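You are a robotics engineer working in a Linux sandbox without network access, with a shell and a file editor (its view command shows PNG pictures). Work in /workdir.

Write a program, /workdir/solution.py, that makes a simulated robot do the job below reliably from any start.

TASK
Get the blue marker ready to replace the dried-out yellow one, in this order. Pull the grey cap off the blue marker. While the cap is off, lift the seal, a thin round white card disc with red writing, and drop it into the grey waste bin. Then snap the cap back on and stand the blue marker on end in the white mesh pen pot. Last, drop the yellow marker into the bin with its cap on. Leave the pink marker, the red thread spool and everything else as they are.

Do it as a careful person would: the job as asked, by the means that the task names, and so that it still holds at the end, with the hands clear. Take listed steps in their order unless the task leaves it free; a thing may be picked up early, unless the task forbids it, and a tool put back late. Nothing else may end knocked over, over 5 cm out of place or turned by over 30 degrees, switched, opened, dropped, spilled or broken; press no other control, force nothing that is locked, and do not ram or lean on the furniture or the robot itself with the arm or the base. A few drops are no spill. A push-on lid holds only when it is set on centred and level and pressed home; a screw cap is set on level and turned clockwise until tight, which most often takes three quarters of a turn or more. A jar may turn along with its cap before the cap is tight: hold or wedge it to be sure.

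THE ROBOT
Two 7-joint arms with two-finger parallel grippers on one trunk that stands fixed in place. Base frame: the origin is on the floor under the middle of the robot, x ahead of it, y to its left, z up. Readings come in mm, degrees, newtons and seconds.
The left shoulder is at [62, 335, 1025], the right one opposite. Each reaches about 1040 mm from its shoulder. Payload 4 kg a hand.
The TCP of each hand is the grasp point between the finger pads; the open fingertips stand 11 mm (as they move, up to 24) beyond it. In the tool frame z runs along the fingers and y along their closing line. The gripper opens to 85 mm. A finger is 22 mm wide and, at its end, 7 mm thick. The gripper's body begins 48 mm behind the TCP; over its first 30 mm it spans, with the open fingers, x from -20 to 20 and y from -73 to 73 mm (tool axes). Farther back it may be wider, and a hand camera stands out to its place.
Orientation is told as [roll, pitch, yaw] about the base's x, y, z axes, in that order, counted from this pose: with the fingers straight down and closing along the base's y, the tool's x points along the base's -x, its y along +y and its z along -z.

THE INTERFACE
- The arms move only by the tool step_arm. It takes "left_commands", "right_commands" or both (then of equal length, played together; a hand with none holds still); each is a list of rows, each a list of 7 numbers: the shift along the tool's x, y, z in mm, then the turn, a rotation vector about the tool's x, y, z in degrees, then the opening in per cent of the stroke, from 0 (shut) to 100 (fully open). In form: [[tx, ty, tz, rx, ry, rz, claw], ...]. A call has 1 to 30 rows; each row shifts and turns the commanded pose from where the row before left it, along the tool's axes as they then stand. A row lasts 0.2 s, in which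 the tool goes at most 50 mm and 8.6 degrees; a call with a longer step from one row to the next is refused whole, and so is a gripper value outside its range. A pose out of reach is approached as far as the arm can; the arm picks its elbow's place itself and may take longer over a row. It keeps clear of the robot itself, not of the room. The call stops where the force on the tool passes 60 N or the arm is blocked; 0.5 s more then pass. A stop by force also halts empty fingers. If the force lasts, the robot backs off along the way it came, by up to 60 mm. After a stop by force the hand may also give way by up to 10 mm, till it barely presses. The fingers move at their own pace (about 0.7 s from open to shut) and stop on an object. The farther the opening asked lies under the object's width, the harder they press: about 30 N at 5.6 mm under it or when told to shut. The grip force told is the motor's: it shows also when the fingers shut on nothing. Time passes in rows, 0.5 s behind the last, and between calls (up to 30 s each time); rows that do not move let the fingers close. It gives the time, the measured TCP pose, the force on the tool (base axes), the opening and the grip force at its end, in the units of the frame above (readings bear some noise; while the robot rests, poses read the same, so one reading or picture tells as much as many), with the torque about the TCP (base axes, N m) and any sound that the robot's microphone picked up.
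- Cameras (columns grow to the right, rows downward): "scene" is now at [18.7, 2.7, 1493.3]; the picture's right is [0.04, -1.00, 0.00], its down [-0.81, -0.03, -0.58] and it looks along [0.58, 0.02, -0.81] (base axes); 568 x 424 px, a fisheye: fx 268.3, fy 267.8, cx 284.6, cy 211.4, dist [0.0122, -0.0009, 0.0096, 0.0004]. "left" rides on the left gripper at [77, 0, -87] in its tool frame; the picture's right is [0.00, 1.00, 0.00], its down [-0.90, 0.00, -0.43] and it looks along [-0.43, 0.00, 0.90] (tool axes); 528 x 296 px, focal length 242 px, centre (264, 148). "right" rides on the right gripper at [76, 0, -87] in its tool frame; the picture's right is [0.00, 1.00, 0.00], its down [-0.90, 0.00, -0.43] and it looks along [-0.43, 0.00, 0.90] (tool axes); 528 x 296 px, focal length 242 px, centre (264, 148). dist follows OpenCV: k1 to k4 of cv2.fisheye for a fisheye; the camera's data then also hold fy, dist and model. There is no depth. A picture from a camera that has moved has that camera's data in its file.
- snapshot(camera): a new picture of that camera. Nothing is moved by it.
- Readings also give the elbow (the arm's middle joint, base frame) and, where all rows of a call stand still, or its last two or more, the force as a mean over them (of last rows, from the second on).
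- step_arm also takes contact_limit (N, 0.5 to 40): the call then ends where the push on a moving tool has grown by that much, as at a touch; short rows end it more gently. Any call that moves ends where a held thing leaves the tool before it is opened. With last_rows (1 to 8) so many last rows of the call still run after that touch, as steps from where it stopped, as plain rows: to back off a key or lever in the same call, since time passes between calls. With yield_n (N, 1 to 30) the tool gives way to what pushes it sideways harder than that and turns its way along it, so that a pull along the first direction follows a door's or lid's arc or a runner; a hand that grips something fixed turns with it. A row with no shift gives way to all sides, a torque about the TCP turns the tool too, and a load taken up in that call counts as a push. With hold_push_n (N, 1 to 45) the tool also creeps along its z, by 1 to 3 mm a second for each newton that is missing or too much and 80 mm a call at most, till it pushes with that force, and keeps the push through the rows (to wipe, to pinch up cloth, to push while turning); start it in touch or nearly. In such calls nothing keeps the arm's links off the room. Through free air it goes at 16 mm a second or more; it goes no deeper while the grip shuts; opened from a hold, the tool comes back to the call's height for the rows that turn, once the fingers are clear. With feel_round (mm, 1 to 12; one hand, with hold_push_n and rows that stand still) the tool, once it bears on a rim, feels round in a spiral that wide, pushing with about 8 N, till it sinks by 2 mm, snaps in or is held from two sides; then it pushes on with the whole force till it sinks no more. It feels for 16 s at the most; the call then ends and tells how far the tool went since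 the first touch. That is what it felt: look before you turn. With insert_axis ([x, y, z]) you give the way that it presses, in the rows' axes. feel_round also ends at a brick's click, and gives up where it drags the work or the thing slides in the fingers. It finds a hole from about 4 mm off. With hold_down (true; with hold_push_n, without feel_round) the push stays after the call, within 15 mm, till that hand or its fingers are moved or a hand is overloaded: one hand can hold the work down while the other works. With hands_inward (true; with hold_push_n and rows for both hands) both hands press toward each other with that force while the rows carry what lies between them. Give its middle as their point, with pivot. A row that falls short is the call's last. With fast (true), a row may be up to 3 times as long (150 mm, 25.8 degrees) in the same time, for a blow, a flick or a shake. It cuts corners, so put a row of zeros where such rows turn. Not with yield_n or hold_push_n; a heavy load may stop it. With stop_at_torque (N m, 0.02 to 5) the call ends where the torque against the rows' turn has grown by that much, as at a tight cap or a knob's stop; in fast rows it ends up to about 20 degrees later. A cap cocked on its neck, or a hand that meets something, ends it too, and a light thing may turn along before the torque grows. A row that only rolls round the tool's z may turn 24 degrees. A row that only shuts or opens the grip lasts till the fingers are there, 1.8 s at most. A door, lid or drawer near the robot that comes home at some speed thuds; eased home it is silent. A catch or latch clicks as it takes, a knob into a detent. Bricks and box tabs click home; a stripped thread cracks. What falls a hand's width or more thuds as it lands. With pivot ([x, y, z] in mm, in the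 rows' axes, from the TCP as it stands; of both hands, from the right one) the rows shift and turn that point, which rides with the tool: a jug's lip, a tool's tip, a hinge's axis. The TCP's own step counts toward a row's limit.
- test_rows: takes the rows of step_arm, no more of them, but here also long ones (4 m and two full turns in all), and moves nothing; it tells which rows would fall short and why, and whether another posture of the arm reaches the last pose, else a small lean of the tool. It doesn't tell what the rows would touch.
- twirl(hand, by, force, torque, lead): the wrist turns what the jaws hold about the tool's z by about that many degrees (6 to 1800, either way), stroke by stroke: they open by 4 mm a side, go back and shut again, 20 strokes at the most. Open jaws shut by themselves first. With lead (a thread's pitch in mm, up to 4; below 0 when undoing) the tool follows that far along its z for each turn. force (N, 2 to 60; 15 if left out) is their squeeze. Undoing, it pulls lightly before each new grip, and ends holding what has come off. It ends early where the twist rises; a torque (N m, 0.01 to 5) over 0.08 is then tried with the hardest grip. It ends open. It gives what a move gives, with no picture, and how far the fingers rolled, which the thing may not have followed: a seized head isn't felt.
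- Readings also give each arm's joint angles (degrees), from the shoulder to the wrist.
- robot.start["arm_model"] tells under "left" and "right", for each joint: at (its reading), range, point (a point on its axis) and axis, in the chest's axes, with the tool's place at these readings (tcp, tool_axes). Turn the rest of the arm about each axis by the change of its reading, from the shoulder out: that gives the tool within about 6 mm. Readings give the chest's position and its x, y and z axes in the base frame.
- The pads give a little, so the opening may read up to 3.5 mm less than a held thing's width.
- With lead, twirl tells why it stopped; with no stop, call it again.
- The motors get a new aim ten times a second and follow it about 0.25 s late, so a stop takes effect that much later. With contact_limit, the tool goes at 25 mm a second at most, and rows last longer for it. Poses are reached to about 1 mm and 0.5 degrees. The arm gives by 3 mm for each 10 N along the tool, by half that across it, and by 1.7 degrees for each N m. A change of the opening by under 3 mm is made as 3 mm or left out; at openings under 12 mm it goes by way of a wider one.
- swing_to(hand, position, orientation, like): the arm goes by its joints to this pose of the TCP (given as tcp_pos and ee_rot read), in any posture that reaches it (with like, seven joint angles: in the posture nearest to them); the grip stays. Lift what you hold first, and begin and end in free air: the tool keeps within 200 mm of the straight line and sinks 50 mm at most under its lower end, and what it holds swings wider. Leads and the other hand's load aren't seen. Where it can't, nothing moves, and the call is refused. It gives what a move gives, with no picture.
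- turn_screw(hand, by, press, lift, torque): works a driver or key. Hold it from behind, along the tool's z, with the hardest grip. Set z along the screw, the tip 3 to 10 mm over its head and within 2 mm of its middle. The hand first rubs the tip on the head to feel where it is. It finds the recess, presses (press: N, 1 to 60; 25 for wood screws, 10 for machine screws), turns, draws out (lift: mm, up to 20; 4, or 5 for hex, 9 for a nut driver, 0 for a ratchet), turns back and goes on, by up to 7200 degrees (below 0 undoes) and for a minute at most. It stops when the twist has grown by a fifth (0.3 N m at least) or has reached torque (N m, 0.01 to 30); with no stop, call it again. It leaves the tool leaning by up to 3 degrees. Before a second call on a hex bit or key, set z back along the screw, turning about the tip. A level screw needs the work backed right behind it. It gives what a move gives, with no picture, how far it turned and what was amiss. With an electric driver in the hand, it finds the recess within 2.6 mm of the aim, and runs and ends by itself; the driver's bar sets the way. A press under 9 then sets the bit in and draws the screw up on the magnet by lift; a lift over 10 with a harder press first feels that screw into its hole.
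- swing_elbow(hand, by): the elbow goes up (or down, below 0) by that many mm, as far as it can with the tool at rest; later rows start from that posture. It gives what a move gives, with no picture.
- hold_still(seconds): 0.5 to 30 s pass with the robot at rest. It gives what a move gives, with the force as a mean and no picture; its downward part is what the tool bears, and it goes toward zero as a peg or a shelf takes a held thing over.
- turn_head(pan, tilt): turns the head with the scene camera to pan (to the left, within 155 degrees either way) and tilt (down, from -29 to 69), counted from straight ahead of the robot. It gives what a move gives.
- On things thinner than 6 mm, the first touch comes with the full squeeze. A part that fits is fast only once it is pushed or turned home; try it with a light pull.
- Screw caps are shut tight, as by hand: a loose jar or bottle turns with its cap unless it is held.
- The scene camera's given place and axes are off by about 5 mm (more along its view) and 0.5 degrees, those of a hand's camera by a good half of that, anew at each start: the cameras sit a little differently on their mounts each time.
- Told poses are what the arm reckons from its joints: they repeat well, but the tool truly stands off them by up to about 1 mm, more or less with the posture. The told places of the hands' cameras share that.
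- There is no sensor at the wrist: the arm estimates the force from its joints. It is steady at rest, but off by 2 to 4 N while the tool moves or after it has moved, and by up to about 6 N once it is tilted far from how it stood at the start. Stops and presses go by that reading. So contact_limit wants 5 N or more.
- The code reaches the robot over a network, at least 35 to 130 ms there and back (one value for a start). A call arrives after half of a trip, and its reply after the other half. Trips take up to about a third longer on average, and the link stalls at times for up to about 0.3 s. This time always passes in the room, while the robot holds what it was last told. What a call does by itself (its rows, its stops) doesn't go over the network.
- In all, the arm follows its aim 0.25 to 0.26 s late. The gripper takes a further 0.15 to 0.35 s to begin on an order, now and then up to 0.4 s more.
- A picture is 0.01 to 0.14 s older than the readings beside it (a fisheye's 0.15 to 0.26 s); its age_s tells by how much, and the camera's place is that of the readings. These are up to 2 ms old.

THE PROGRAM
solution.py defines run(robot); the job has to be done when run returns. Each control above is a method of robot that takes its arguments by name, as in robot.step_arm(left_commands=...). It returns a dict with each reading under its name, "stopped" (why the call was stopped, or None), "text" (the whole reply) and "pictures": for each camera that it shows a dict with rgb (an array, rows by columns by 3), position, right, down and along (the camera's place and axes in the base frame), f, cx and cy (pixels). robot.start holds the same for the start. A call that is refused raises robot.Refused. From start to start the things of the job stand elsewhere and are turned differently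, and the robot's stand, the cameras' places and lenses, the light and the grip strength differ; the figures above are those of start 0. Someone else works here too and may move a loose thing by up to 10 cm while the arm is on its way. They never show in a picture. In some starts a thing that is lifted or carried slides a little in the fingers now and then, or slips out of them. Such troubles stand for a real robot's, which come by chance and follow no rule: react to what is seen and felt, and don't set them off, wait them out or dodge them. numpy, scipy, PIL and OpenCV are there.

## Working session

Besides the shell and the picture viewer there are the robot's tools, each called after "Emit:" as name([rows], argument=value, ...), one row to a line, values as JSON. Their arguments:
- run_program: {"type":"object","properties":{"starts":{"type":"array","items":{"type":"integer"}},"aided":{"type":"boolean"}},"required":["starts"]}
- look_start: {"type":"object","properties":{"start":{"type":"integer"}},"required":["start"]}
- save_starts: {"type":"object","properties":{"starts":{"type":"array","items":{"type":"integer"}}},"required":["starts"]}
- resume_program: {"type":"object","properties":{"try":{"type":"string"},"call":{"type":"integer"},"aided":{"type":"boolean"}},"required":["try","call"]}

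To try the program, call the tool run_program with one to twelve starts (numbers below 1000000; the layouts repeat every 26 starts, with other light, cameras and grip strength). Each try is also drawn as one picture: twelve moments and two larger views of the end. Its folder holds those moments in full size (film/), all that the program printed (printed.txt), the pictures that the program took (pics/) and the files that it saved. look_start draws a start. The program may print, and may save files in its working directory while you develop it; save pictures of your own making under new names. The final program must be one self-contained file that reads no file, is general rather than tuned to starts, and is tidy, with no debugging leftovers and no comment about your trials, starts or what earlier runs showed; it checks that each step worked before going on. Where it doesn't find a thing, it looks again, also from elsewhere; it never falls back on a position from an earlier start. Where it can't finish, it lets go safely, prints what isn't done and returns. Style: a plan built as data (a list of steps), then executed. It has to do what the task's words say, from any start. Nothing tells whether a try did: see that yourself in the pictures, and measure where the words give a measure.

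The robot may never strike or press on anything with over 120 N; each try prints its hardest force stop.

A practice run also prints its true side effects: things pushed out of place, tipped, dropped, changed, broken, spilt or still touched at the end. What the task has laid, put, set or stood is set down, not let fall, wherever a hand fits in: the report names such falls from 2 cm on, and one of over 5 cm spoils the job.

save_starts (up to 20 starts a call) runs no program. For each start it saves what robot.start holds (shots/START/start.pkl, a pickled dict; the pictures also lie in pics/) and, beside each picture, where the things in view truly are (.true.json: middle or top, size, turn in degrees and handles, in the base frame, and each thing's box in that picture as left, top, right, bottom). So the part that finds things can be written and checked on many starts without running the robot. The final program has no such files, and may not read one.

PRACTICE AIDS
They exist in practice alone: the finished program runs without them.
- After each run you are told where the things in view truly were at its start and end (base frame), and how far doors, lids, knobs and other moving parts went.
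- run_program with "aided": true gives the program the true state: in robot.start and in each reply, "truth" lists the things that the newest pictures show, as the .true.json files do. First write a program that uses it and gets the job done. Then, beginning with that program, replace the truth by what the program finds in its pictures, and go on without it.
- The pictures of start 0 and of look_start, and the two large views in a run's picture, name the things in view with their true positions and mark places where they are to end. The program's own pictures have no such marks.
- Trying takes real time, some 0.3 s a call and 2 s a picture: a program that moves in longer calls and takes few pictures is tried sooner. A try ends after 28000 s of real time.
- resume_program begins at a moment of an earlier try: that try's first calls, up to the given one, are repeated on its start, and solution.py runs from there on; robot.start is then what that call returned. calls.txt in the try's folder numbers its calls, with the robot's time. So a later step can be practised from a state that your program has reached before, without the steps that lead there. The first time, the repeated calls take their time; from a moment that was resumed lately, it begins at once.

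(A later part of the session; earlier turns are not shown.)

Emit:
run_program(starts=[2,12,13,14,15,16,17,18,19,21,22,23], aided=true)

```text
start 2: the program ran to its end; ended at 167 s after 134 calls; force stops 0; side effects: none; picture: runs/012_start2/film.png
truly, at the start (base frame, mm): marker middle [550.0, -102.0, 768.0], turned -90.0 degrees; round greeting topper middle [550.0, 40.0, 803.0], turned -90.0 degrees; pen pot top [620.0, -282.0, 764.0], turned 6.0 degrees; marker middle [530.0, 138.0, 768.0], turned -90.0 degrees
truly, at the end (base frame, mm): marker middle [619.0, -281.0, 829.0], turned 115.0 degrees; round greeting topper middle [508.0, 445.0, 764.0], turned -78.0 degrees; bin top [519.0, 449.0, 764.0], turned -174.0 degrees; pen pot top [620.0, -282.0, 764.0], turned 6.0 degrees; marker middle [527.0, 447.0, 772.0], turned 12.0 degrees; marker cap middle [619.0, -281.0, 886.0], turned 115.0 degrees; waste bin middle [519.0, 449.0, 895.0], turned -174.0 degrees; pen pot middle [620.0, -282.0, 809.0], turned 6.0 degrees
truly, parts that move: gift box lip turns from 0 (shut) to 36 (open) degrees: -0 at the start, -0 to -0 on the way, -0 at the end; tapered flap turns from 90 (shut) to -2 (open) degrees: -2 at the start, -2 to -2 on the way, -2 at the end; gift box side turns from 0 (shut) to 10 (open) degrees: 0 at the start, 0 to 0 on the way, 0 at the end; square flap turns from 90 (shut) to 6 (open) degrees: 6 at the start, 6 to 6 on the way, 6 at the end; rhinestone pack end turns from -30 (shut) to 30 (open) degrees: 16.5 at the start, 16.5 to 16.5 on the way, 16.5 at the end; gift box lip turns from 0 (shut) to 36 (open) degrees: -0 at the start, -0 to -0 on the way, -0 at the end; card blank front turns from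 0 (shut) to 150 (open) degrees: 30 at the start, 30 to 30 on the way, 30 at the end; gift box lip turns from 0 (shut) to 36 (open) degrees: -0 at the start, -0 to -0 on the way, -0 at the end
The job is done.

start 12: the program ran to its end; ended at 131 s after 116 calls; force stops 0; side effects: none; picture: runs/012_start12/film.png
truly, at the start (base frame, mm): marker middle [600.0, -102.0, 768.0], turned -90.0 degrees; round greeting topper middle [600.0, 40.0, 803.0], turned -90.0 degrees; pen pot top [588.0, -411.0, 764.0], turned -15.0 degrees; marker middle [580.0, 138.0, 768.0], turned -90.0 degrees; waste bin middle [529.0, 345.0, 895.0], turned -95.0 degrees
truly, at the end (base frame, mm): marker middle [585.0, -407.0, 829.0], turned 101.0 degrees; round greeting topper middle [516.0, 342.0, 764.0], turned -88.0 degrees; bin top [529.0, 345.0, 764.0], turned -95.0 degrees; pen pot top [588.0, -411.0, 764.0], turned -15.0 degrees; marker middle [560.0, 344.0, 772.0], turned 94.0 degrees; marker cap middle [585.0, -407.0, 886.0], turned 102.0 degrees; waste bin middle [529.0, 345.0, 895.0], turned -95.0 degrees; pen pot middle [588.0, -411.0, 809.0], turned -15.0 degrees
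truly, parts that move: gift box lip turns from 0 (shut) to 36 (open) degrees: -0 at the start, -0 to -0 on the way, -0 at the end; tapered flap turns from 90 (shut) to -2 (open) degrees: -2 at the start, -2 to -2 on the way, -2 at the end; gift box side turns from 0 (shut) to 10 (open) degrees: 0 at the start, 0 to 0 on the way, 0 at the end; square flap turns from 90 (shut) to 6 (open) degrees: 6 at the start, 6 to 6 on the way, 6 at the end; rhinestone pack end turns from -30 (shut) to 30 (open) degrees: 16.5 at the start, 16.5 to 16.5 on the way, 16.5 at the end; gift box lip turns from 0 (shut) to 36 (open) degrees: -0 at the start, -0 to -0 on the way, -0 at the end; gift box lip turns from 0 (shut) to 36 (open) degrees: -0 at the start, -0 to -0 on the way, -0 at the end; card blank front turns from 0 (shut) to 150 (open) degrees: 30 at the start, 30 to 30 on the way, 30 at the end
The job is done.

start 13: the program ran to its end; ended at 141 s after 116 calls; force stops 0; side effects: none; picture: runs/012_start13/film.png
truly, at the start (base frame, mm): marker middle [600.0, -152.0, 768.0], turned -90.0 degrees; round greeting topper middle [600.0, -10.0, 803.0], turned -90.0 degrees; pen pot top [502.0, -540.0, 764.0], turned -93.0 degrees; marker middle [580.0, 88.0, 768.0], turned -90.0 degrees
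truly, at the end (base frame, mm): marker middle [503.0, -534.0, 829.0], turned 85.0 degrees; round greeting topper middle [509.0, 375.0, 764.0], turned -84.0 degrees; bin top [538.0, 381.0, 764.0], turned -32.0 degrees; pen pot top [502.0, -540.0, 764.0], turned -93.0 degrees; marker middle [592.0, 372.0, 772.0], turned 81.0 degrees; marker cap middle [503.0, -534.0, 886.0], turned 85.0 degrees; waste bin middle [538.0, 381.0, 895.0], turned -32.0 degrees; pen pot middle [502.0, -540.0, 809.0], turned -93.0 degrees
truly, parts that move: gift box lip turns from 0 (shut) to 36 (open) degrees: -0 at the start, -0 to -0 on the way, -0 at the end; tapered flap turns from 90 (shut) to -2 (open) degrees: -2 at the start, -2 to -2 on the way, -2 at the end; gift box side turns from 0 (shut) to 10 (open) degrees: 0 at the start, 0 to 0 on the way, 0 at the end; square flap turns from 90 (shut) to 6 (open) degrees: 6 at the start, 6 to 6 on the way, 6 at the end; rhinestone pack end turns from -30 (shut) to 30 (open) degrees: 16.5 at the start, 16.5 to 16.5 on the way, 16.5 at the end; gift box lip turns from 0 (shut) to 36 (open) degrees: -0 at the start, -0 to -0 on the way, -0 at the end; card blank front turns from 0 (shut) to 150 (open) degrees: 30 at the start, 30 to 30 on the way, 30 at the end
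The job is done.

start 14: the program ran to its end; ended at 143 s after 119 calls; force stops 0; side effects: none; picture: runs/012_start14/film.png
truly, at the start (base frame, mm): marker middle [600.0, -152.0, 768.0], turned -90.0 degrees; round greeting topper middle [600.0, -10.0, 803.0], turned -90.0 degrees; pen pot top [494.0, -533.0, 764.0], turned 152.0 degrees; marker middle [580.0, 88.0, 768.0], turned -90.0 degrees
truly, at the end (base frame, mm): marker middle [491.0, -532.0, 829.0], turned 85.0 degrees; round greeting topper middle [513.0, 342.0, 764.0], turned -89.0 degrees; bin top [539.0, 346.0, 764.0], turned 17.0 degrees; pen pot top [494.0, -533.0, 764.0], turned 152.0 degrees; marker middle [581.0, 347.0, 772.0], turned 124.0 degrees; marker cap middle [491.0, -532.0, 886.0], turned 85.0 degrees; waste bin middle [539.0, 346.0, 895.0], turned 17.0 degrees; pen pot middle [494.0, -533.0, 809.0], turned 152.0 degrees
truly, parts that move: gift box lip turns from 0 (shut) to 36 (open) degrees: -0 at the start, -0 to -0 on the way, -0 at the end; tapered flap turns from 90 (shut) to -2 (open) degrees: -2 at the start, -2 to -2 on the way, -2 at the end; gift box side turns from 0 (shut) to 10 (open) degrees: 0 at the start, 0 to 0 on the way, 0 at the end; square flap turns from 90 (shut) to 6 (open) degrees: 6 at the start, 6 to 6 on the way, 6 at the end; rhinestone pack end turns from -30 (shut) to 30 (open) degrees: 16.5 at the start, 16.5 to 16.5 on the way, 16.5 at the end; gift box lip turns from 0 (shut) to 36 (open) degrees: -0 at the start, -0 to -0 on the way, -0 at the end; gift box lip turns from 0 (shut) to 36 (open) degrees: -0 at the start, -0 to -0 on the way, -0 at the end; card blank front turns from 0 (shut) to 150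 (open) degrees: 30 at the start, 30 to 30 on the way, 30 at the end
The job is done.

start 15: the program ran to its end; ended at 141 s after 116 calls; force stops 0; side effects: none; picture: runs/012_start15/film.png
truly, at the start (base frame, mm): marker middle [600.0, -202.0, 768.0], turned -90.0 degrees; round greeting topper middle [600.0, -60.0, 803.0], turned -90.0 degrees; pen pot top [514.0, -447.0, 764.0], turned 5.0 degrees; marker middle [580.0, 38.0, 768.0], turned -90.0 degrees; waste bin middle [538.0, 357.0, 895.0], turned -20.0 degrees
truly, at the end (base frame, mm): marker middle [514.0, -451.0, 829.0], turned 96.0 degrees; round greeting topper middle [506.0, 355.0, 764.0], turned -87.0 degrees; bin top [538.0, 357.0, 764.0], turned -20.0 degrees; pen pot top [514.0, -447.0, 764.0], turned 5.0 degrees; marker middle [553.0, 356.0, 772.0], turned 4.0 degrees; marker cap middle [514.0, -451.0, 886.0], turned 96.0 degrees; waste bin middle [538.0, 357.0, 895.0], turned -20.0 degrees; pen pot middle [514.0, -447.0, 809.0], turned 5.0 degrees
truly, parts that move: gift box lip turns from 0 (shut) to 36 (open) degrees: -0 at the start, -0 to -0 on the way, -0 at the end; tapered flap turns from 90 (shut) to -2 (open) degrees: -2 at the start, -2 to -2 on the way, -2 at the end; gift box side turns from 0 (shut) to 10 (open) degrees: 0 at the start, 0 to 0 on the way, 0 at the end; square flap turns from 90 (shut) to 6 (open) degrees: 6 at the start, 6 to 6 on the way, 6 at the end; rhinestone pack end turns from -30 (shut) to 30 (open) degrees: 16.5 at the start, 16.5 to 16.5 on the way, 16.5 at the end; gift box lip turns from 0 (shut) to 36 (open) degrees: -0 at the start, -0 to -0 on the way, -0 at the end; gift box lip turns from 0 (shut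) to 36 (open) degrees: -0 at the start, -0 to -0 on the way, -0 at the end; card blank front turns from 0 (shut) to 150 (open) degrees: 30 at the start, 30 to 30 on the way, 30 at the end
The job is done.

start 16: the program ran to its end; ended at 137 s after 114 calls; force stops 0; side effects: none; picture: runs/012_start16/film.png
truly, at the start (base frame, mm): marker middle [600.0, -202.0, 768.0], turned -90.0 degrees; round greeting topper middle [600.0, -60.0, 803.0], turned -90.0 degrees; pen pot top [670.0, -436.0, 764.0], turned 163.0 degrees; marker middle [580.0, 38.0, 768.0], turned -90.0 degrees; waste bin middle [560.0, 250.0, 895.0], turned -90.0 degrees
truly, at the end (base frame, mm): marker middle [670.0, -436.0, 829.0], turned 101.0 degrees; round greeting topper middle [542.0, 252.0, 765.0], turned -100.0 degrees; bin top [560.0, 250.0, 764.0], turned -90.0 degrees; pen pot top [670.0, -436.0, 764.0], turned 163.0 degrees; marker middle [568.0, 248.0, 772.0], turned -9.0 degrees; marker cap middle [670.0, -436.0, 886.0], turned 101.0 degrees; waste bin middle [560.0, 250.0, 895.0], turned -90.0 degrees; pen pot middle [670.0, -436.0, 809.0], turned 163.0 degrees
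truly, parts that move: gift box lip turns from 0 (shut) to 36 (open) degrees: -0 at the start, -0 to -0 on the way, -0 at the end; tapered flap turns from 90 (shut) to -2 (open) degrees: -2 at the start, -2 to -2 on the way, -2 at the end; gift box side turns from 0 (shut) to 10 (open) degrees: 0 at the start, 0 to 0 on the way, 0 at the end; square flap turns from 90 (shut) to 6 (open) degrees: 6 at the start, 6 to 6 on the way, 6 at the end; rhinestone pack end turns from -30 (shut) to 30 (open) degrees: 16.5 at the start, 16.5 to 16.5 on the way, 16.5 at the end; gift box lip turns from 0 (shut) to 36 (open) degrees: -0 at the start, -0 to -0 on the way, -0 at the end; gift box lip turns from 0 (shut) to 36 (open) degrees: -0 at the start, -0 to -0 on the way, -0 at the end
The job is done.

start 17: the program ran to its end; ended at 136 s after 116 calls; force stops 0; side effects: none; picture: runs/012_start17/film.png
truly, at the start (base frame, mm): marker middle [650.0, -202.0, 768.0], turned -90.0 degrees; round greeting topper middle [650.0, -60.0, 803.0], turned -90.0 degrees; pen pot top [592.0, -458.0, 764.0], turned -112.0 degrees; marker middle [630.0, 38.0, 768.0], turned -90.0 degrees; waste bin middle [581.0, 261.0, 895.0], turned 95.0 degrees
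truly, at the end (base frame, mm): marker middle [592.0, -458.0, 829.0], turned 97.0 degrees; round greeting topper middle [557.0, 263.0, 764.0], turned -98.0 degrees; bin top [581.0, 261.0, 764.0], turned 95.0 degrees; pen pot top [592.0, -458.0, 764.0], turned -112.0 degrees; marker middle [631.0, 241.0, 772.0], turned 153.0 degrees; marker cap middle [592.0, -458.0, 886.0], turned 97.0 degrees; waste bin middle [581.0, 261.0, 895.0], turned 95.0 degrees; pen pot middle [592.0, -458.0, 809.0], turned -112.0 degrees
truly, parts that move: gift box lip turns from 0 (shut) to 36 (open) degrees: -0 at the start, -0 to -0 on the way, -0 at the end; tapered flap turns from 90 (shut) to -2 (open) degrees: -2 at the start, -2 to -2 on the way, -2 at the end; gift box side turns from 0 (shut) to 10 (open) degrees: 0 at the start, 0 to 0 on the way, 0 at the end; square flap turns from 90 (shut) to 6 (open) degrees: 6 at the start, 6 to 6 on the way, 6 at the end; rhinestone pack end turns from -30 (shut) to 30 (open) degrees: 16.5 at the start, 16.5 to 16.5 on the way, 16.5 at the end; gift box lip turns from 0 (shut) to 36 (open) degrees: -0 at the start, -0 to -0 on the way, -0 at the end; gift box lip turns from 0 (shut) to 36 (open) degrees: -0 at the start, -0 to -0 on the way, -0 at the end; card blank front turns from 0 (shut) to 150 (open) degrees: 30 at the start, 30 to 30 on the way, 30 at the end
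The job is done.

start 18: the program ran to its end; ended at 148 s after 114 calls; force stops 0; side effects: none; picture: runs/012_start18/film.png
truly, at the start (base frame, mm): marker middle [550.0, -152.0, 768.0], turned -90.0 degrees; round greeting topper middle [550.0, -10.0, 803.0], turned -90.0 degrees; pen pot top [500.0, -533.0, 764.0], turned -116.0 degrees; marker middle [530.0, 88.0, 768.0], turned -90.0 degrees
truly, at the end (base frame, mm): marker middle [497.0, -529.0, 829.0], turned 85.0 degrees; round greeting topper middle [497.0, 324.0, 764.0], turned -92.0 degrees; bin top [521.0, 325.0, 764.0], turned -96.0 degrees; pen pot top [500.0, -533.0, 764.0], turned -116.0 degrees; marker middle [575.0, 320.0, 772.0], turned 171.0 degrees; marker cap middle [497.0, -529.0, 886.0], turned 85.0 degrees; waste bin middle [521.0, 325.0, 895.0], turned -96.0 degrees; pen pot middle [500.0, -533.0, 809.0], turned -116.0 degrees
truly, parts that move: gift box lip turns from 0 (shut) to 36 (open) degrees: -0 at the start, -0 to -0 on the way, -0 at the end; tapered flap turns from 90 (shut) to -2 (open) degrees: -2 at the start, -2 to -2 on the way, -2 at the end; gift box side turns from 0 (shut) to 10 (open) degrees: 0 at the start, 0 to 0 on the way, 0 at the end; square flap turns from 90 (shut) to 6 (open) degrees: 6 at the start, 6 to 6 on the way, 6 at the end; rhinestone pack end turns from -30 (shut) to 30 (open) degrees: 16.5 at the start, 16.5 to 16.5 on the way, 16.5 at the end; gift box lip turns from 0 (shut) to 36 (open) degrees: -0 at the start, -0 to -0 on the way, -0 at the end; gift box lip turns from 0 (shut) to 36 (open) degrees: -0 at the start, -0 to -0 on the way, -0 at the end
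The job is done.

start 19: the program ran to its end; ended at 130 s after 116 calls; force stops 0; side effects: none; picture: runs/012_start19/film.png
truly, at the start (base frame, mm): marker middle [600.0, -152.0, 768.0], turned -90.0 degrees; round greeting topper middle [600.0, -10.0, 803.0], turned -90.0 degrees; pen pot top [590.0, -502.0, 764.0], turned -109.0 degrees; marker middle [580.0, 88.0, 768.0], turned -90.0 degrees; waste bin middle [560.0, 300.0, 895.0], turned -90.0 degrees
truly, at the end (base frame, mm): marker middle [590.0, -505.0, 829.0], turned 92.0 degrees; round greeting topper middle [550.0, 300.0, 764.0], turned -114.0 degrees; bin top [560.0, 300.0, 764.0], turned -90.0 degrees; pen pot top [590.0, -502.0, 764.0], turned -109.0 degrees; marker middle [566.0, 298.0, 772.0], turned -176.0 degrees; marker cap middle [590.0, -505.0, 886.0], turned 93.0 degrees; waste bin middle [560.0, 300.0, 895.0], turned -90.0 degrees; pen pot middle [590.0, -502.0, 809.0], turned -109.0 degrees
truly, parts that move: gift box lip turns from 0 (shut) to 36 (open) degrees: -0 at the start, -0 to -0 on the way, -0 at the end; tapered flap turns from 90 (shut) to -2 (open) degrees: -2 at the start, -2 to -2 on the way, -2 at the end; gift box side turns from 0 (shut) to 10 (open) degrees: 0 at the start, 0 to 0 on the way, 0 at the end; square flap turns from 90 (shut) to 6 (open) degrees: 6 at the start, 6 to 6 on the way, 6 at the end; rhinestone pack end turns from -30 (shut) to 30 (open) degrees: 16.5 at the start, 16.5 to 16.5 on the way, 16.5 at the end; gift box lip turns from 0 (shut) to 36 (open) degrees: -0 at the start, -0 to -0 on the way, -0 at the end; gift box lip turns from 0 (shut) to 36 (open) degrees: -0 at the start, -0 to -0 on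 the way, -0 at the end; card blank front turns from 0 (shut) to 150 (open) degrees: 30 at the start, 30 to 30 on the way, 30 at the end
The job is done.

start 21: the program ran to its end; ended at 142 s after 116 calls; force stops 0; side effects: none; picture: runs/012_start21/film.png
truly, at the start (base frame, mm): marker middle [650.0, -152.0, 768.0], turned -90.0 degrees; round greeting topper middle [650.0, -10.0, 803.0], turned -90.0 degrees; pen pot top [543.0, -477.0, 764.0], turned 162.0 degrees; marker middle [630.0, 88.0, 768.0], turned -90.0 degrees
truly, at the end (base frame, mm): marker middle [540.0, -472.0, 829.0], turned 93.0 degrees; round greeting topper middle [646.0, 298.0, 764.0], turned -98.0 degrees; bin top [610.0, 300.0, 764.0], turned -90.0 degrees; pen pot top [543.0, -477.0, 764.0], turned 162.0 degrees; marker middle [662.0, 300.0, 772.0], turned 174.0 degrees; marker cap middle [540.0, -472.0, 886.0], turned 93.0 degrees; waste bin middle [610.0, 300.0, 895.0], turned -90.0 degrees; pen pot middle [543.0, -477.0, 809.0], turned 162.0 degrees
truly, parts that move: gift box lip turns from 0 (shut) to 36 (open) degrees: -0 at the start, -0 to -0 on the way, -0 at the end; tapered flap turns from 90 (shut) to -2 (open) degrees: -2 at the start, -2 to -2 on the way, -2 at the end; gift box side turns from 0 (shut) to 10 (open) degrees: 0 at the start, 0 to 0 on the way, 0 at the end; square flap turns from 90 (shut) to 6 (open) degrees: 6 at the start, 6 to 6 on the way, 6 at the end; rhinestone pack end turns from -30 (shut) to 30 (open) degrees: 16.5 at the start, 16.5 to 16.5 on the way, 16.5 at the end; gift box lip turns from 0 (shut) to 36 (open) degrees: -0 at the start, -0 to -0 on the way, -0 at the end; card blank front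 turns from 0 (shut) to 150 (open) degrees: 30 at the start, 30 to 30 on the way, 30 at the end
The job is done.

start 22: the program ran to its end; ended at 131 s after 116 calls; force stops 0; side effects: none; picture: runs/012_start22/film.png
truly, at the start (base frame, mm): marker middle [650.0, -152.0, 768.0], turned -90.0 degrees; round greeting topper middle [650.0, -10.0, 803.0], turned -90.0 degrees; pen pot top [539.0, -407.0, 764.0], turned 145.0 degrees; marker middle [630.0, 88.0, 768.0], turned -90.0 degrees
truly, at the end (base frame, mm): marker middle [538.0, -403.0, 829.0], turned 100.0 degrees; round greeting topper middle [566.0, 298.0, 764.0], turned -96.0 degrees; bin top [575.0, 297.0, 764.0], turned -90.0 degrees; pen pot top [539.0, -407.0, 764.0], turned 145.0 degrees; marker middle [618.0, 293.0, 772.0], turned 170.0 degrees; marker cap middle [538.0, -403.0, 886.0], turned 100.0 degrees; waste bin middle [575.0, 297.0, 895.0], turned -90.0 degrees; pen pot middle [539.0, -407.0, 809.0], turned 145.0 degrees
truly, parts that move: gift box lip turns from 0 (shut) to 36 (open) degrees: -0 at the start, -0 to -0 on the way, -0 at the end; tapered flap turns from 90 (shut) to -2 (open) degrees: -2 at the start, -2 to -2 on the way, -2 at the end; gift box side turns from 0 (shut) to 10 (open) degrees: 0 at the start, 0 to 0 on the way, 0 at the end; square flap turns from 90 (shut) to 6 (open) degrees: 6 at the start, 6 to 6 on the way, 6 at the end; rhinestone pack end turns from -30 (shut) to 30 (open) degrees: 16.5 at the start, 16.5 to 16.5 on the way, 16.5 at the end; gift box lip turns from 0 (shut) to 36 (open) degrees: -0 at the start, -0 to -0 on the way, -0 at the end; gift box lip turns from 0 (shut) to 36 (open) degrees: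 -0 at the start, -0 to -0 on the way, -0 at the end; card blank front turns from 0 (shut) to 150 (open) degrees: 30 at the start, 30 to 30 on the way, 30 at the end
The job is done.

start 23: the program ran to its end; ended at 162 s after 141 calls; force stops 0; side effects: none; picture: runs/012_start23/film.png
truly, at the start (base frame, mm): marker middle [600.0, -152.0, 768.0], turned -90.0 degrees; round greeting topper middle [600.0, -10.0, 803.0], turned -90.0 degrees; pen pot top [621.0, -393.0, 764.0], turned -179.0 degrees; marker middle [580.0, 88.0, 768.0], turned -90.0 degrees; waste bin middle [567.0, 333.0, 895.0], turned 92.0 degrees
truly, at the end (base frame, mm): marker middle [619.0, -391.0, 829.0], turned 104.0 degrees; round greeting topper middle [548.0, 330.0, 764.0], turned -90.0 degrees; bin top [567.0, 333.0, 764.0], turned 92.0 degrees; pen pot top [621.0, -393.0, 764.0], turned -179.0 degrees; marker middle [598.0, 346.0, 772.0], turned 6.0 degrees; marker cap middle [619.0, -391.0, 886.0], turned 104.0 degrees; waste bin middle [567.0, 333.0, 895.0], turned 92.0 degrees; pen pot middle [621.0, -393.0, 809.0], turned -179.0 degrees
truly, parts that move: gift box lip turns from 0 (shut) to 36 (open) degrees: -0 at the start, -0 to -0 on the way, -0 at the end; tapered flap turns from 90 (shut) to -2 (open) degrees: -2 at the start, -2 to -2 on the way, -2 at the end; gift box side turns from 0 (shut) to 10 (open) degrees: 0 at the start, 0 to 0 on the way, 0 at the end; square flap turns from 90 (shut) to 6 (open) degrees: 6 at the start, 6 to 6 on the way, 6 at the end; rhinestone pack end turns from -30 (shut) to 30 (open) degrees: 16.5 at the start, 16.5 to 16.5 on the way, 16.5 at the end; gift box lip turns from 0 (shut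) to 36 (open) degrees: -0 at the start, -0 to -0 on the way, -0 at the end; gift box lip turns from 0 (shut) to 36 (open) degrees: -0 at the start, -0 to -0 on the way, -0 at the end; card blank front turns from 0 (shut) to 150 (open) degrees: 30 at the start, 30 to 30 on the way, 30 at the end
The job is done.
```

```bash
cd /workdir/dev && wc -l p_*.py && cat p_head.py && cat mk.sh sm.sh p_dev.py
```

```text
   53 p_dev.py
  138 p_head.py
  455 p_job.py
  158 p_motion.py
  346 p_vision.py
 1150 total
"""Ready the blue marker, bin the seal and the yellow marker.

The left hand holds the blue barrel on the table while the right hand pulls
the cap off and keeps it. The left hand pinches the seal by its faces and
drops it into the bin, then holds the barrel again for the cap. The right hand
stands the marker in the pot, and the left hand bins the yellow marker.

Lengths are in mm, angles in degrees, places in the robot's base frame.
"""
import itertools
from dataclasses import dataclass
from functools import partial

import cv2
import numpy as np
from scipy.ndimage import map_coordinates
from scipy.spatial.transform import Rotation

# The workplace and its things.
NAMES = {"blue": "blue marker", "yellow": "yellow marker", "seal": "seal", "pot": "pen pot", "bin": "bin"}
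TABLE = 760.0
ROD_RADIUS, BARREL_LENGTH, CAP_LENGTH, NIB_LENGTH = 8.0, 104.0, 36.0, 26.0
SEAL_RADIUS, SPOOL_RADIUS, SPOOL_HEIGHT = 25.0, 14.0, 43.0
POT_RADIUS, POT_HEIGHT = 40.0, 98.0
BIN_RADIUS, BIN_FOOT_RADIUS, BIN_HEIGHT = 120.0, 92.0, 270.0
FLOOR_THICKNESS = 4.0
AXIS_HEIGHT, SPOOL_TOP = TABLE + ROD_RADIUS, TABLE + SPOOL_HEIGHT
POT_RIM, BIN_RIM = TABLE + POT_HEIGHT, TABLE + BIN_HEIGHT

# The hand, in its tool frame.
STROKE = 85.0
TIP_REACH, PAD_HALF_WIDTH, PAD_CORNER = 23.5, 11.0, 5.0
MOUNT_AT = np.array([76.3, 0.0, -86.2])
MOUNT_AXES = np.array([[0, 1, 0], [-0.9027, 0, -0.4303], [-0.4303, 0, 0.9027]]).T
OPEN_PAD_Y, OPEN_PAD_TIP = 42.6, 12.0

# How the hands work.
GRIP_HEIGHT = TABLE + 25.5
LOW_FLIGHT, HIGH_FLIGHT = POT_RIM + 40, BIN_RIM + 100
AJAR, AJAR_FOR_SEAL = 38.0, 27.0
PULL = 50.0
PINCH_DIP, PINCH_BITE, PINCH_LIFT = 16.0, 8.5, 9.0
REACH_CENTRE, REACH_HALF = np.array([580.0, -50, TABLE]), (260, 640)
WORK_CENTRE, WORK_HALF = np.array([570.0, -170, AXIS_HEIGHT]), (150, 160)

# What the pictures must show.
PURITY = {"blue": 0.5, "yellow": 0.6}
GOOD_FIT, CLOSE_FIT = 0.22, 0.3

UP = np.array([0.0, 0.0, 1.0])
FINGERS_DOWN = np.diag([-1.0, 1.0, -1.0])


class Trouble(Exception):
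    """A step did not work out."""


# ---------------------------------------------------------------- geometry

def unit(v):
    return v / np.linalg.norm(v, axis=-1, keepdims=True)


def towards(heading):
    """The level unit vector of a heading (or of each in an array)."""
    a = np.radians(heading)
    return np.stack([np.cos(a), np.sin(a), np.zeros_like(a)], -1)


def heading_of(v):
    return float(np.degrees(np.arctan2(v[1], v[0])))


def wrap(angle):
    return (angle + 180) % 360 - 180


def at_height(place, z):
    return np.array([place[0], place[1], z], float)


def level_distance(a, b):
    return float(np.hypot(a[0] - b[0], a[1] - b[1]))


def turn_about(axis, angle):
    return Rotation.from_rotvec(np.asarray(axis) * angle, degrees=True).as_matrix()


def tool_axes(heading, dip, roll=0.0):
    """Fingers pointing along a heading, dipped below level; the camera is on top at roll 0."""
    cos, sin = np.cos(np.radians(dip)), np.sin(np.radians(dip))
    z = cos * towards(heading) - sin * UP
    x = sin * towards(heading) + cos * UP
    return np.column_stack([x, np.cross(z, x), z]) @ turn_about(UP, roll)


def climb(score, start, steps, rounds=6, reach=2):
    """Maximise a vectorised score on a grid that gets finer each round."""
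    best, steps = np.array(start, float), np.array(steps, float)
    for span in [reach] + [1] * (rounds - 1):
        grid = np.array(list(itertools.product(range(-span, span + 1), repeat=len(best))))
        for _ in range(1 if span > 1 else 4):
            values = score(best + grid * steps)
            move = grid[np.argmax(values)]
            best = best + move * steps
            if not move.any():
                break
        steps = steps / 2
    return best, float(values.max())


@dataclass(frozen=True)
class Rod:
    """A marker lying on the table: where its coloured barrel ends, and which way the cap points."""
    shoulder: np.ndarray
    heading: float

    @property
    def axis(self):
        return towards(self.heading)

    def at(self, along):
        return self.shoulder + np.multiply.outer(along, self.axis)

    @property
    def middle(self):
        return self.at(-BARREL_LENGTH / 2)

    @property
    def reversed(self):
        return Rod(self.at(-BARREL_LENGTH), wrap(self.heading + 180))

    def offset_from(self, other):
        ends = np.array([0, -BARREL_LENGTH])
        return float(np.linalg.norm(self.at(ends) - other.at(ends), axis=1).max())


#!/bin/bash
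cd /workdir/dev
cat p_head.py p_vision.py p_motion.py p_job.py > ../solution.py
for f in "$@"; do cat $f >> ../solution.py; done
python -c "import ast;ast.parse(open('../solution.py').read())" && wc -l ../solution.py
#!/bin/bash
# summary of the runs with this prefix
cd /workdir/runs
for d in $(ls -d $1_* | sort -t t -k3 -n); do echo "== $d"; grep -h "^##\|REFUSED\|left the tool\|work_spot\|press_cap_on False\|out of reach" $d/log.txt | cut -c1-${2:-200} | head -${3:-8}; done


# ------------------------------------------------ development logging only
import builtins, json, pickle
_run = run
def _log(*a):
    with open('log.txt', 'a') as f: f.write(' '.join(map(str, a)) + '\n')
def print(*a):
    _log('##', *a); builtins.print(*a)
np.set_printoptions(precision=1, suppress=True, linewidth=200)
class _Spy:
    def __init__(s, r):
        s.r, s.start, s.Refused, s.n, s.T, s.pics = r, r.start, r.Refused, 0, {}, []
    def __getattr__(s, name):
        import sys
        def call(**k):
            f = sys._getframe(1); st = []
            while f and len(st) < 12:
                st.append(f.f_code.co_name); f = f.f_back
            st = [x for x in st if x not in ('move', 'look', 'succeeds', 'run', '<genexpr>', '<lambda>', '<module>', 'main', 'wrapped', '_run_code', '_run_module_as_main')][:3]
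            tag = '<'.join(st)
            try: r = getattr(s.r, name)(**k)
            except s.Refused as e:
                _log(s.n, name, tag, 'REFUSED', e); raise
            s.n += 1
            if name == 'test_rows':
                if 'every row' not in r['text']: _log(s.n, 'test', tag, r['text'][:260].replace('\n', ' '))
            elif name == 'snapshot':
                c = k['camera']; s.pics.append(dict(n=s.n, tag=tag, cam=c, pic=r['pictures'][c], truth=r.get('truth'), known=repr(s.job.known), mount=getattr(s.job, c).mount if c != 'scene' else np.zeros(4)))
                tr = [f"{t['name'][:10]}{[round(x) for x in t.get('centre', t.get('top'))]}/{t.get('yaw')}/{t.get('tilt')}" for t in r.get('truth') or [] if t['name'] in ('marker', 'marker cap', 'pen pot', 'waste bin', 'round greeting topper', 'thread spool') and t.get('centre', t.get('top'))[0] < 860]
                new = [t for t in tr if t.split('/')[0] not in s.T]; s.T.update({t.split('/')[0]: 1 for t in tr}); _log(s.n, 'snap', c, tag, *new)
            elif name != 'turn_head':
                h = k.get('hand') or ('left' if 'left_commands' in k else 'right')
                ex = [x for x in r['text'].split('\n') if not x.startswith(('left', 'right', 'chest', 'head', 'clock'))]
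                _log(s.n, h[0], tag, r['clock'], np.array(r[h + '_tcp_pos']), 'F', r[h + '_ft_force'], 'w', r[h + '_grip_width'], 'q', np.round(r[h + '_joint angles']).astype(int), *ex)
            return r
        return call
def _wrap(name):
    f = getattr(Job, name)
    def wrapped(self, *a, **k):
        r = f(self, *a, **k)
        th = self.known.get(a[0]) if a and isinstance(a[0], str) else None
        _log('   =', name, '' if isinstance(r, View) else np.round(r, 2) if isinstance(r, tuple) else r, f'{th.at(-39)} {th.heading:.1f}' if isinstance(th, Rod) else '' if th is None else th)
        return r
    setattr(Job, name, wrapped)
for _n in ('watch', 'sight', 'cap_gap', 'carry_grip', 'work_spot', 'press_cap_on'): _wrap(_n)
_init = Job.__init__
def _i(self, robot): _init(self, robot); robot.job = self
Job.__init__ = _i
def run(robot):
    open('log.txt', 'w').close(); spy = _Spy(robot)
    try: _run(spy)
    finally: pickle.dump(spy.pics, open('log.pkl', 'wb'))
```

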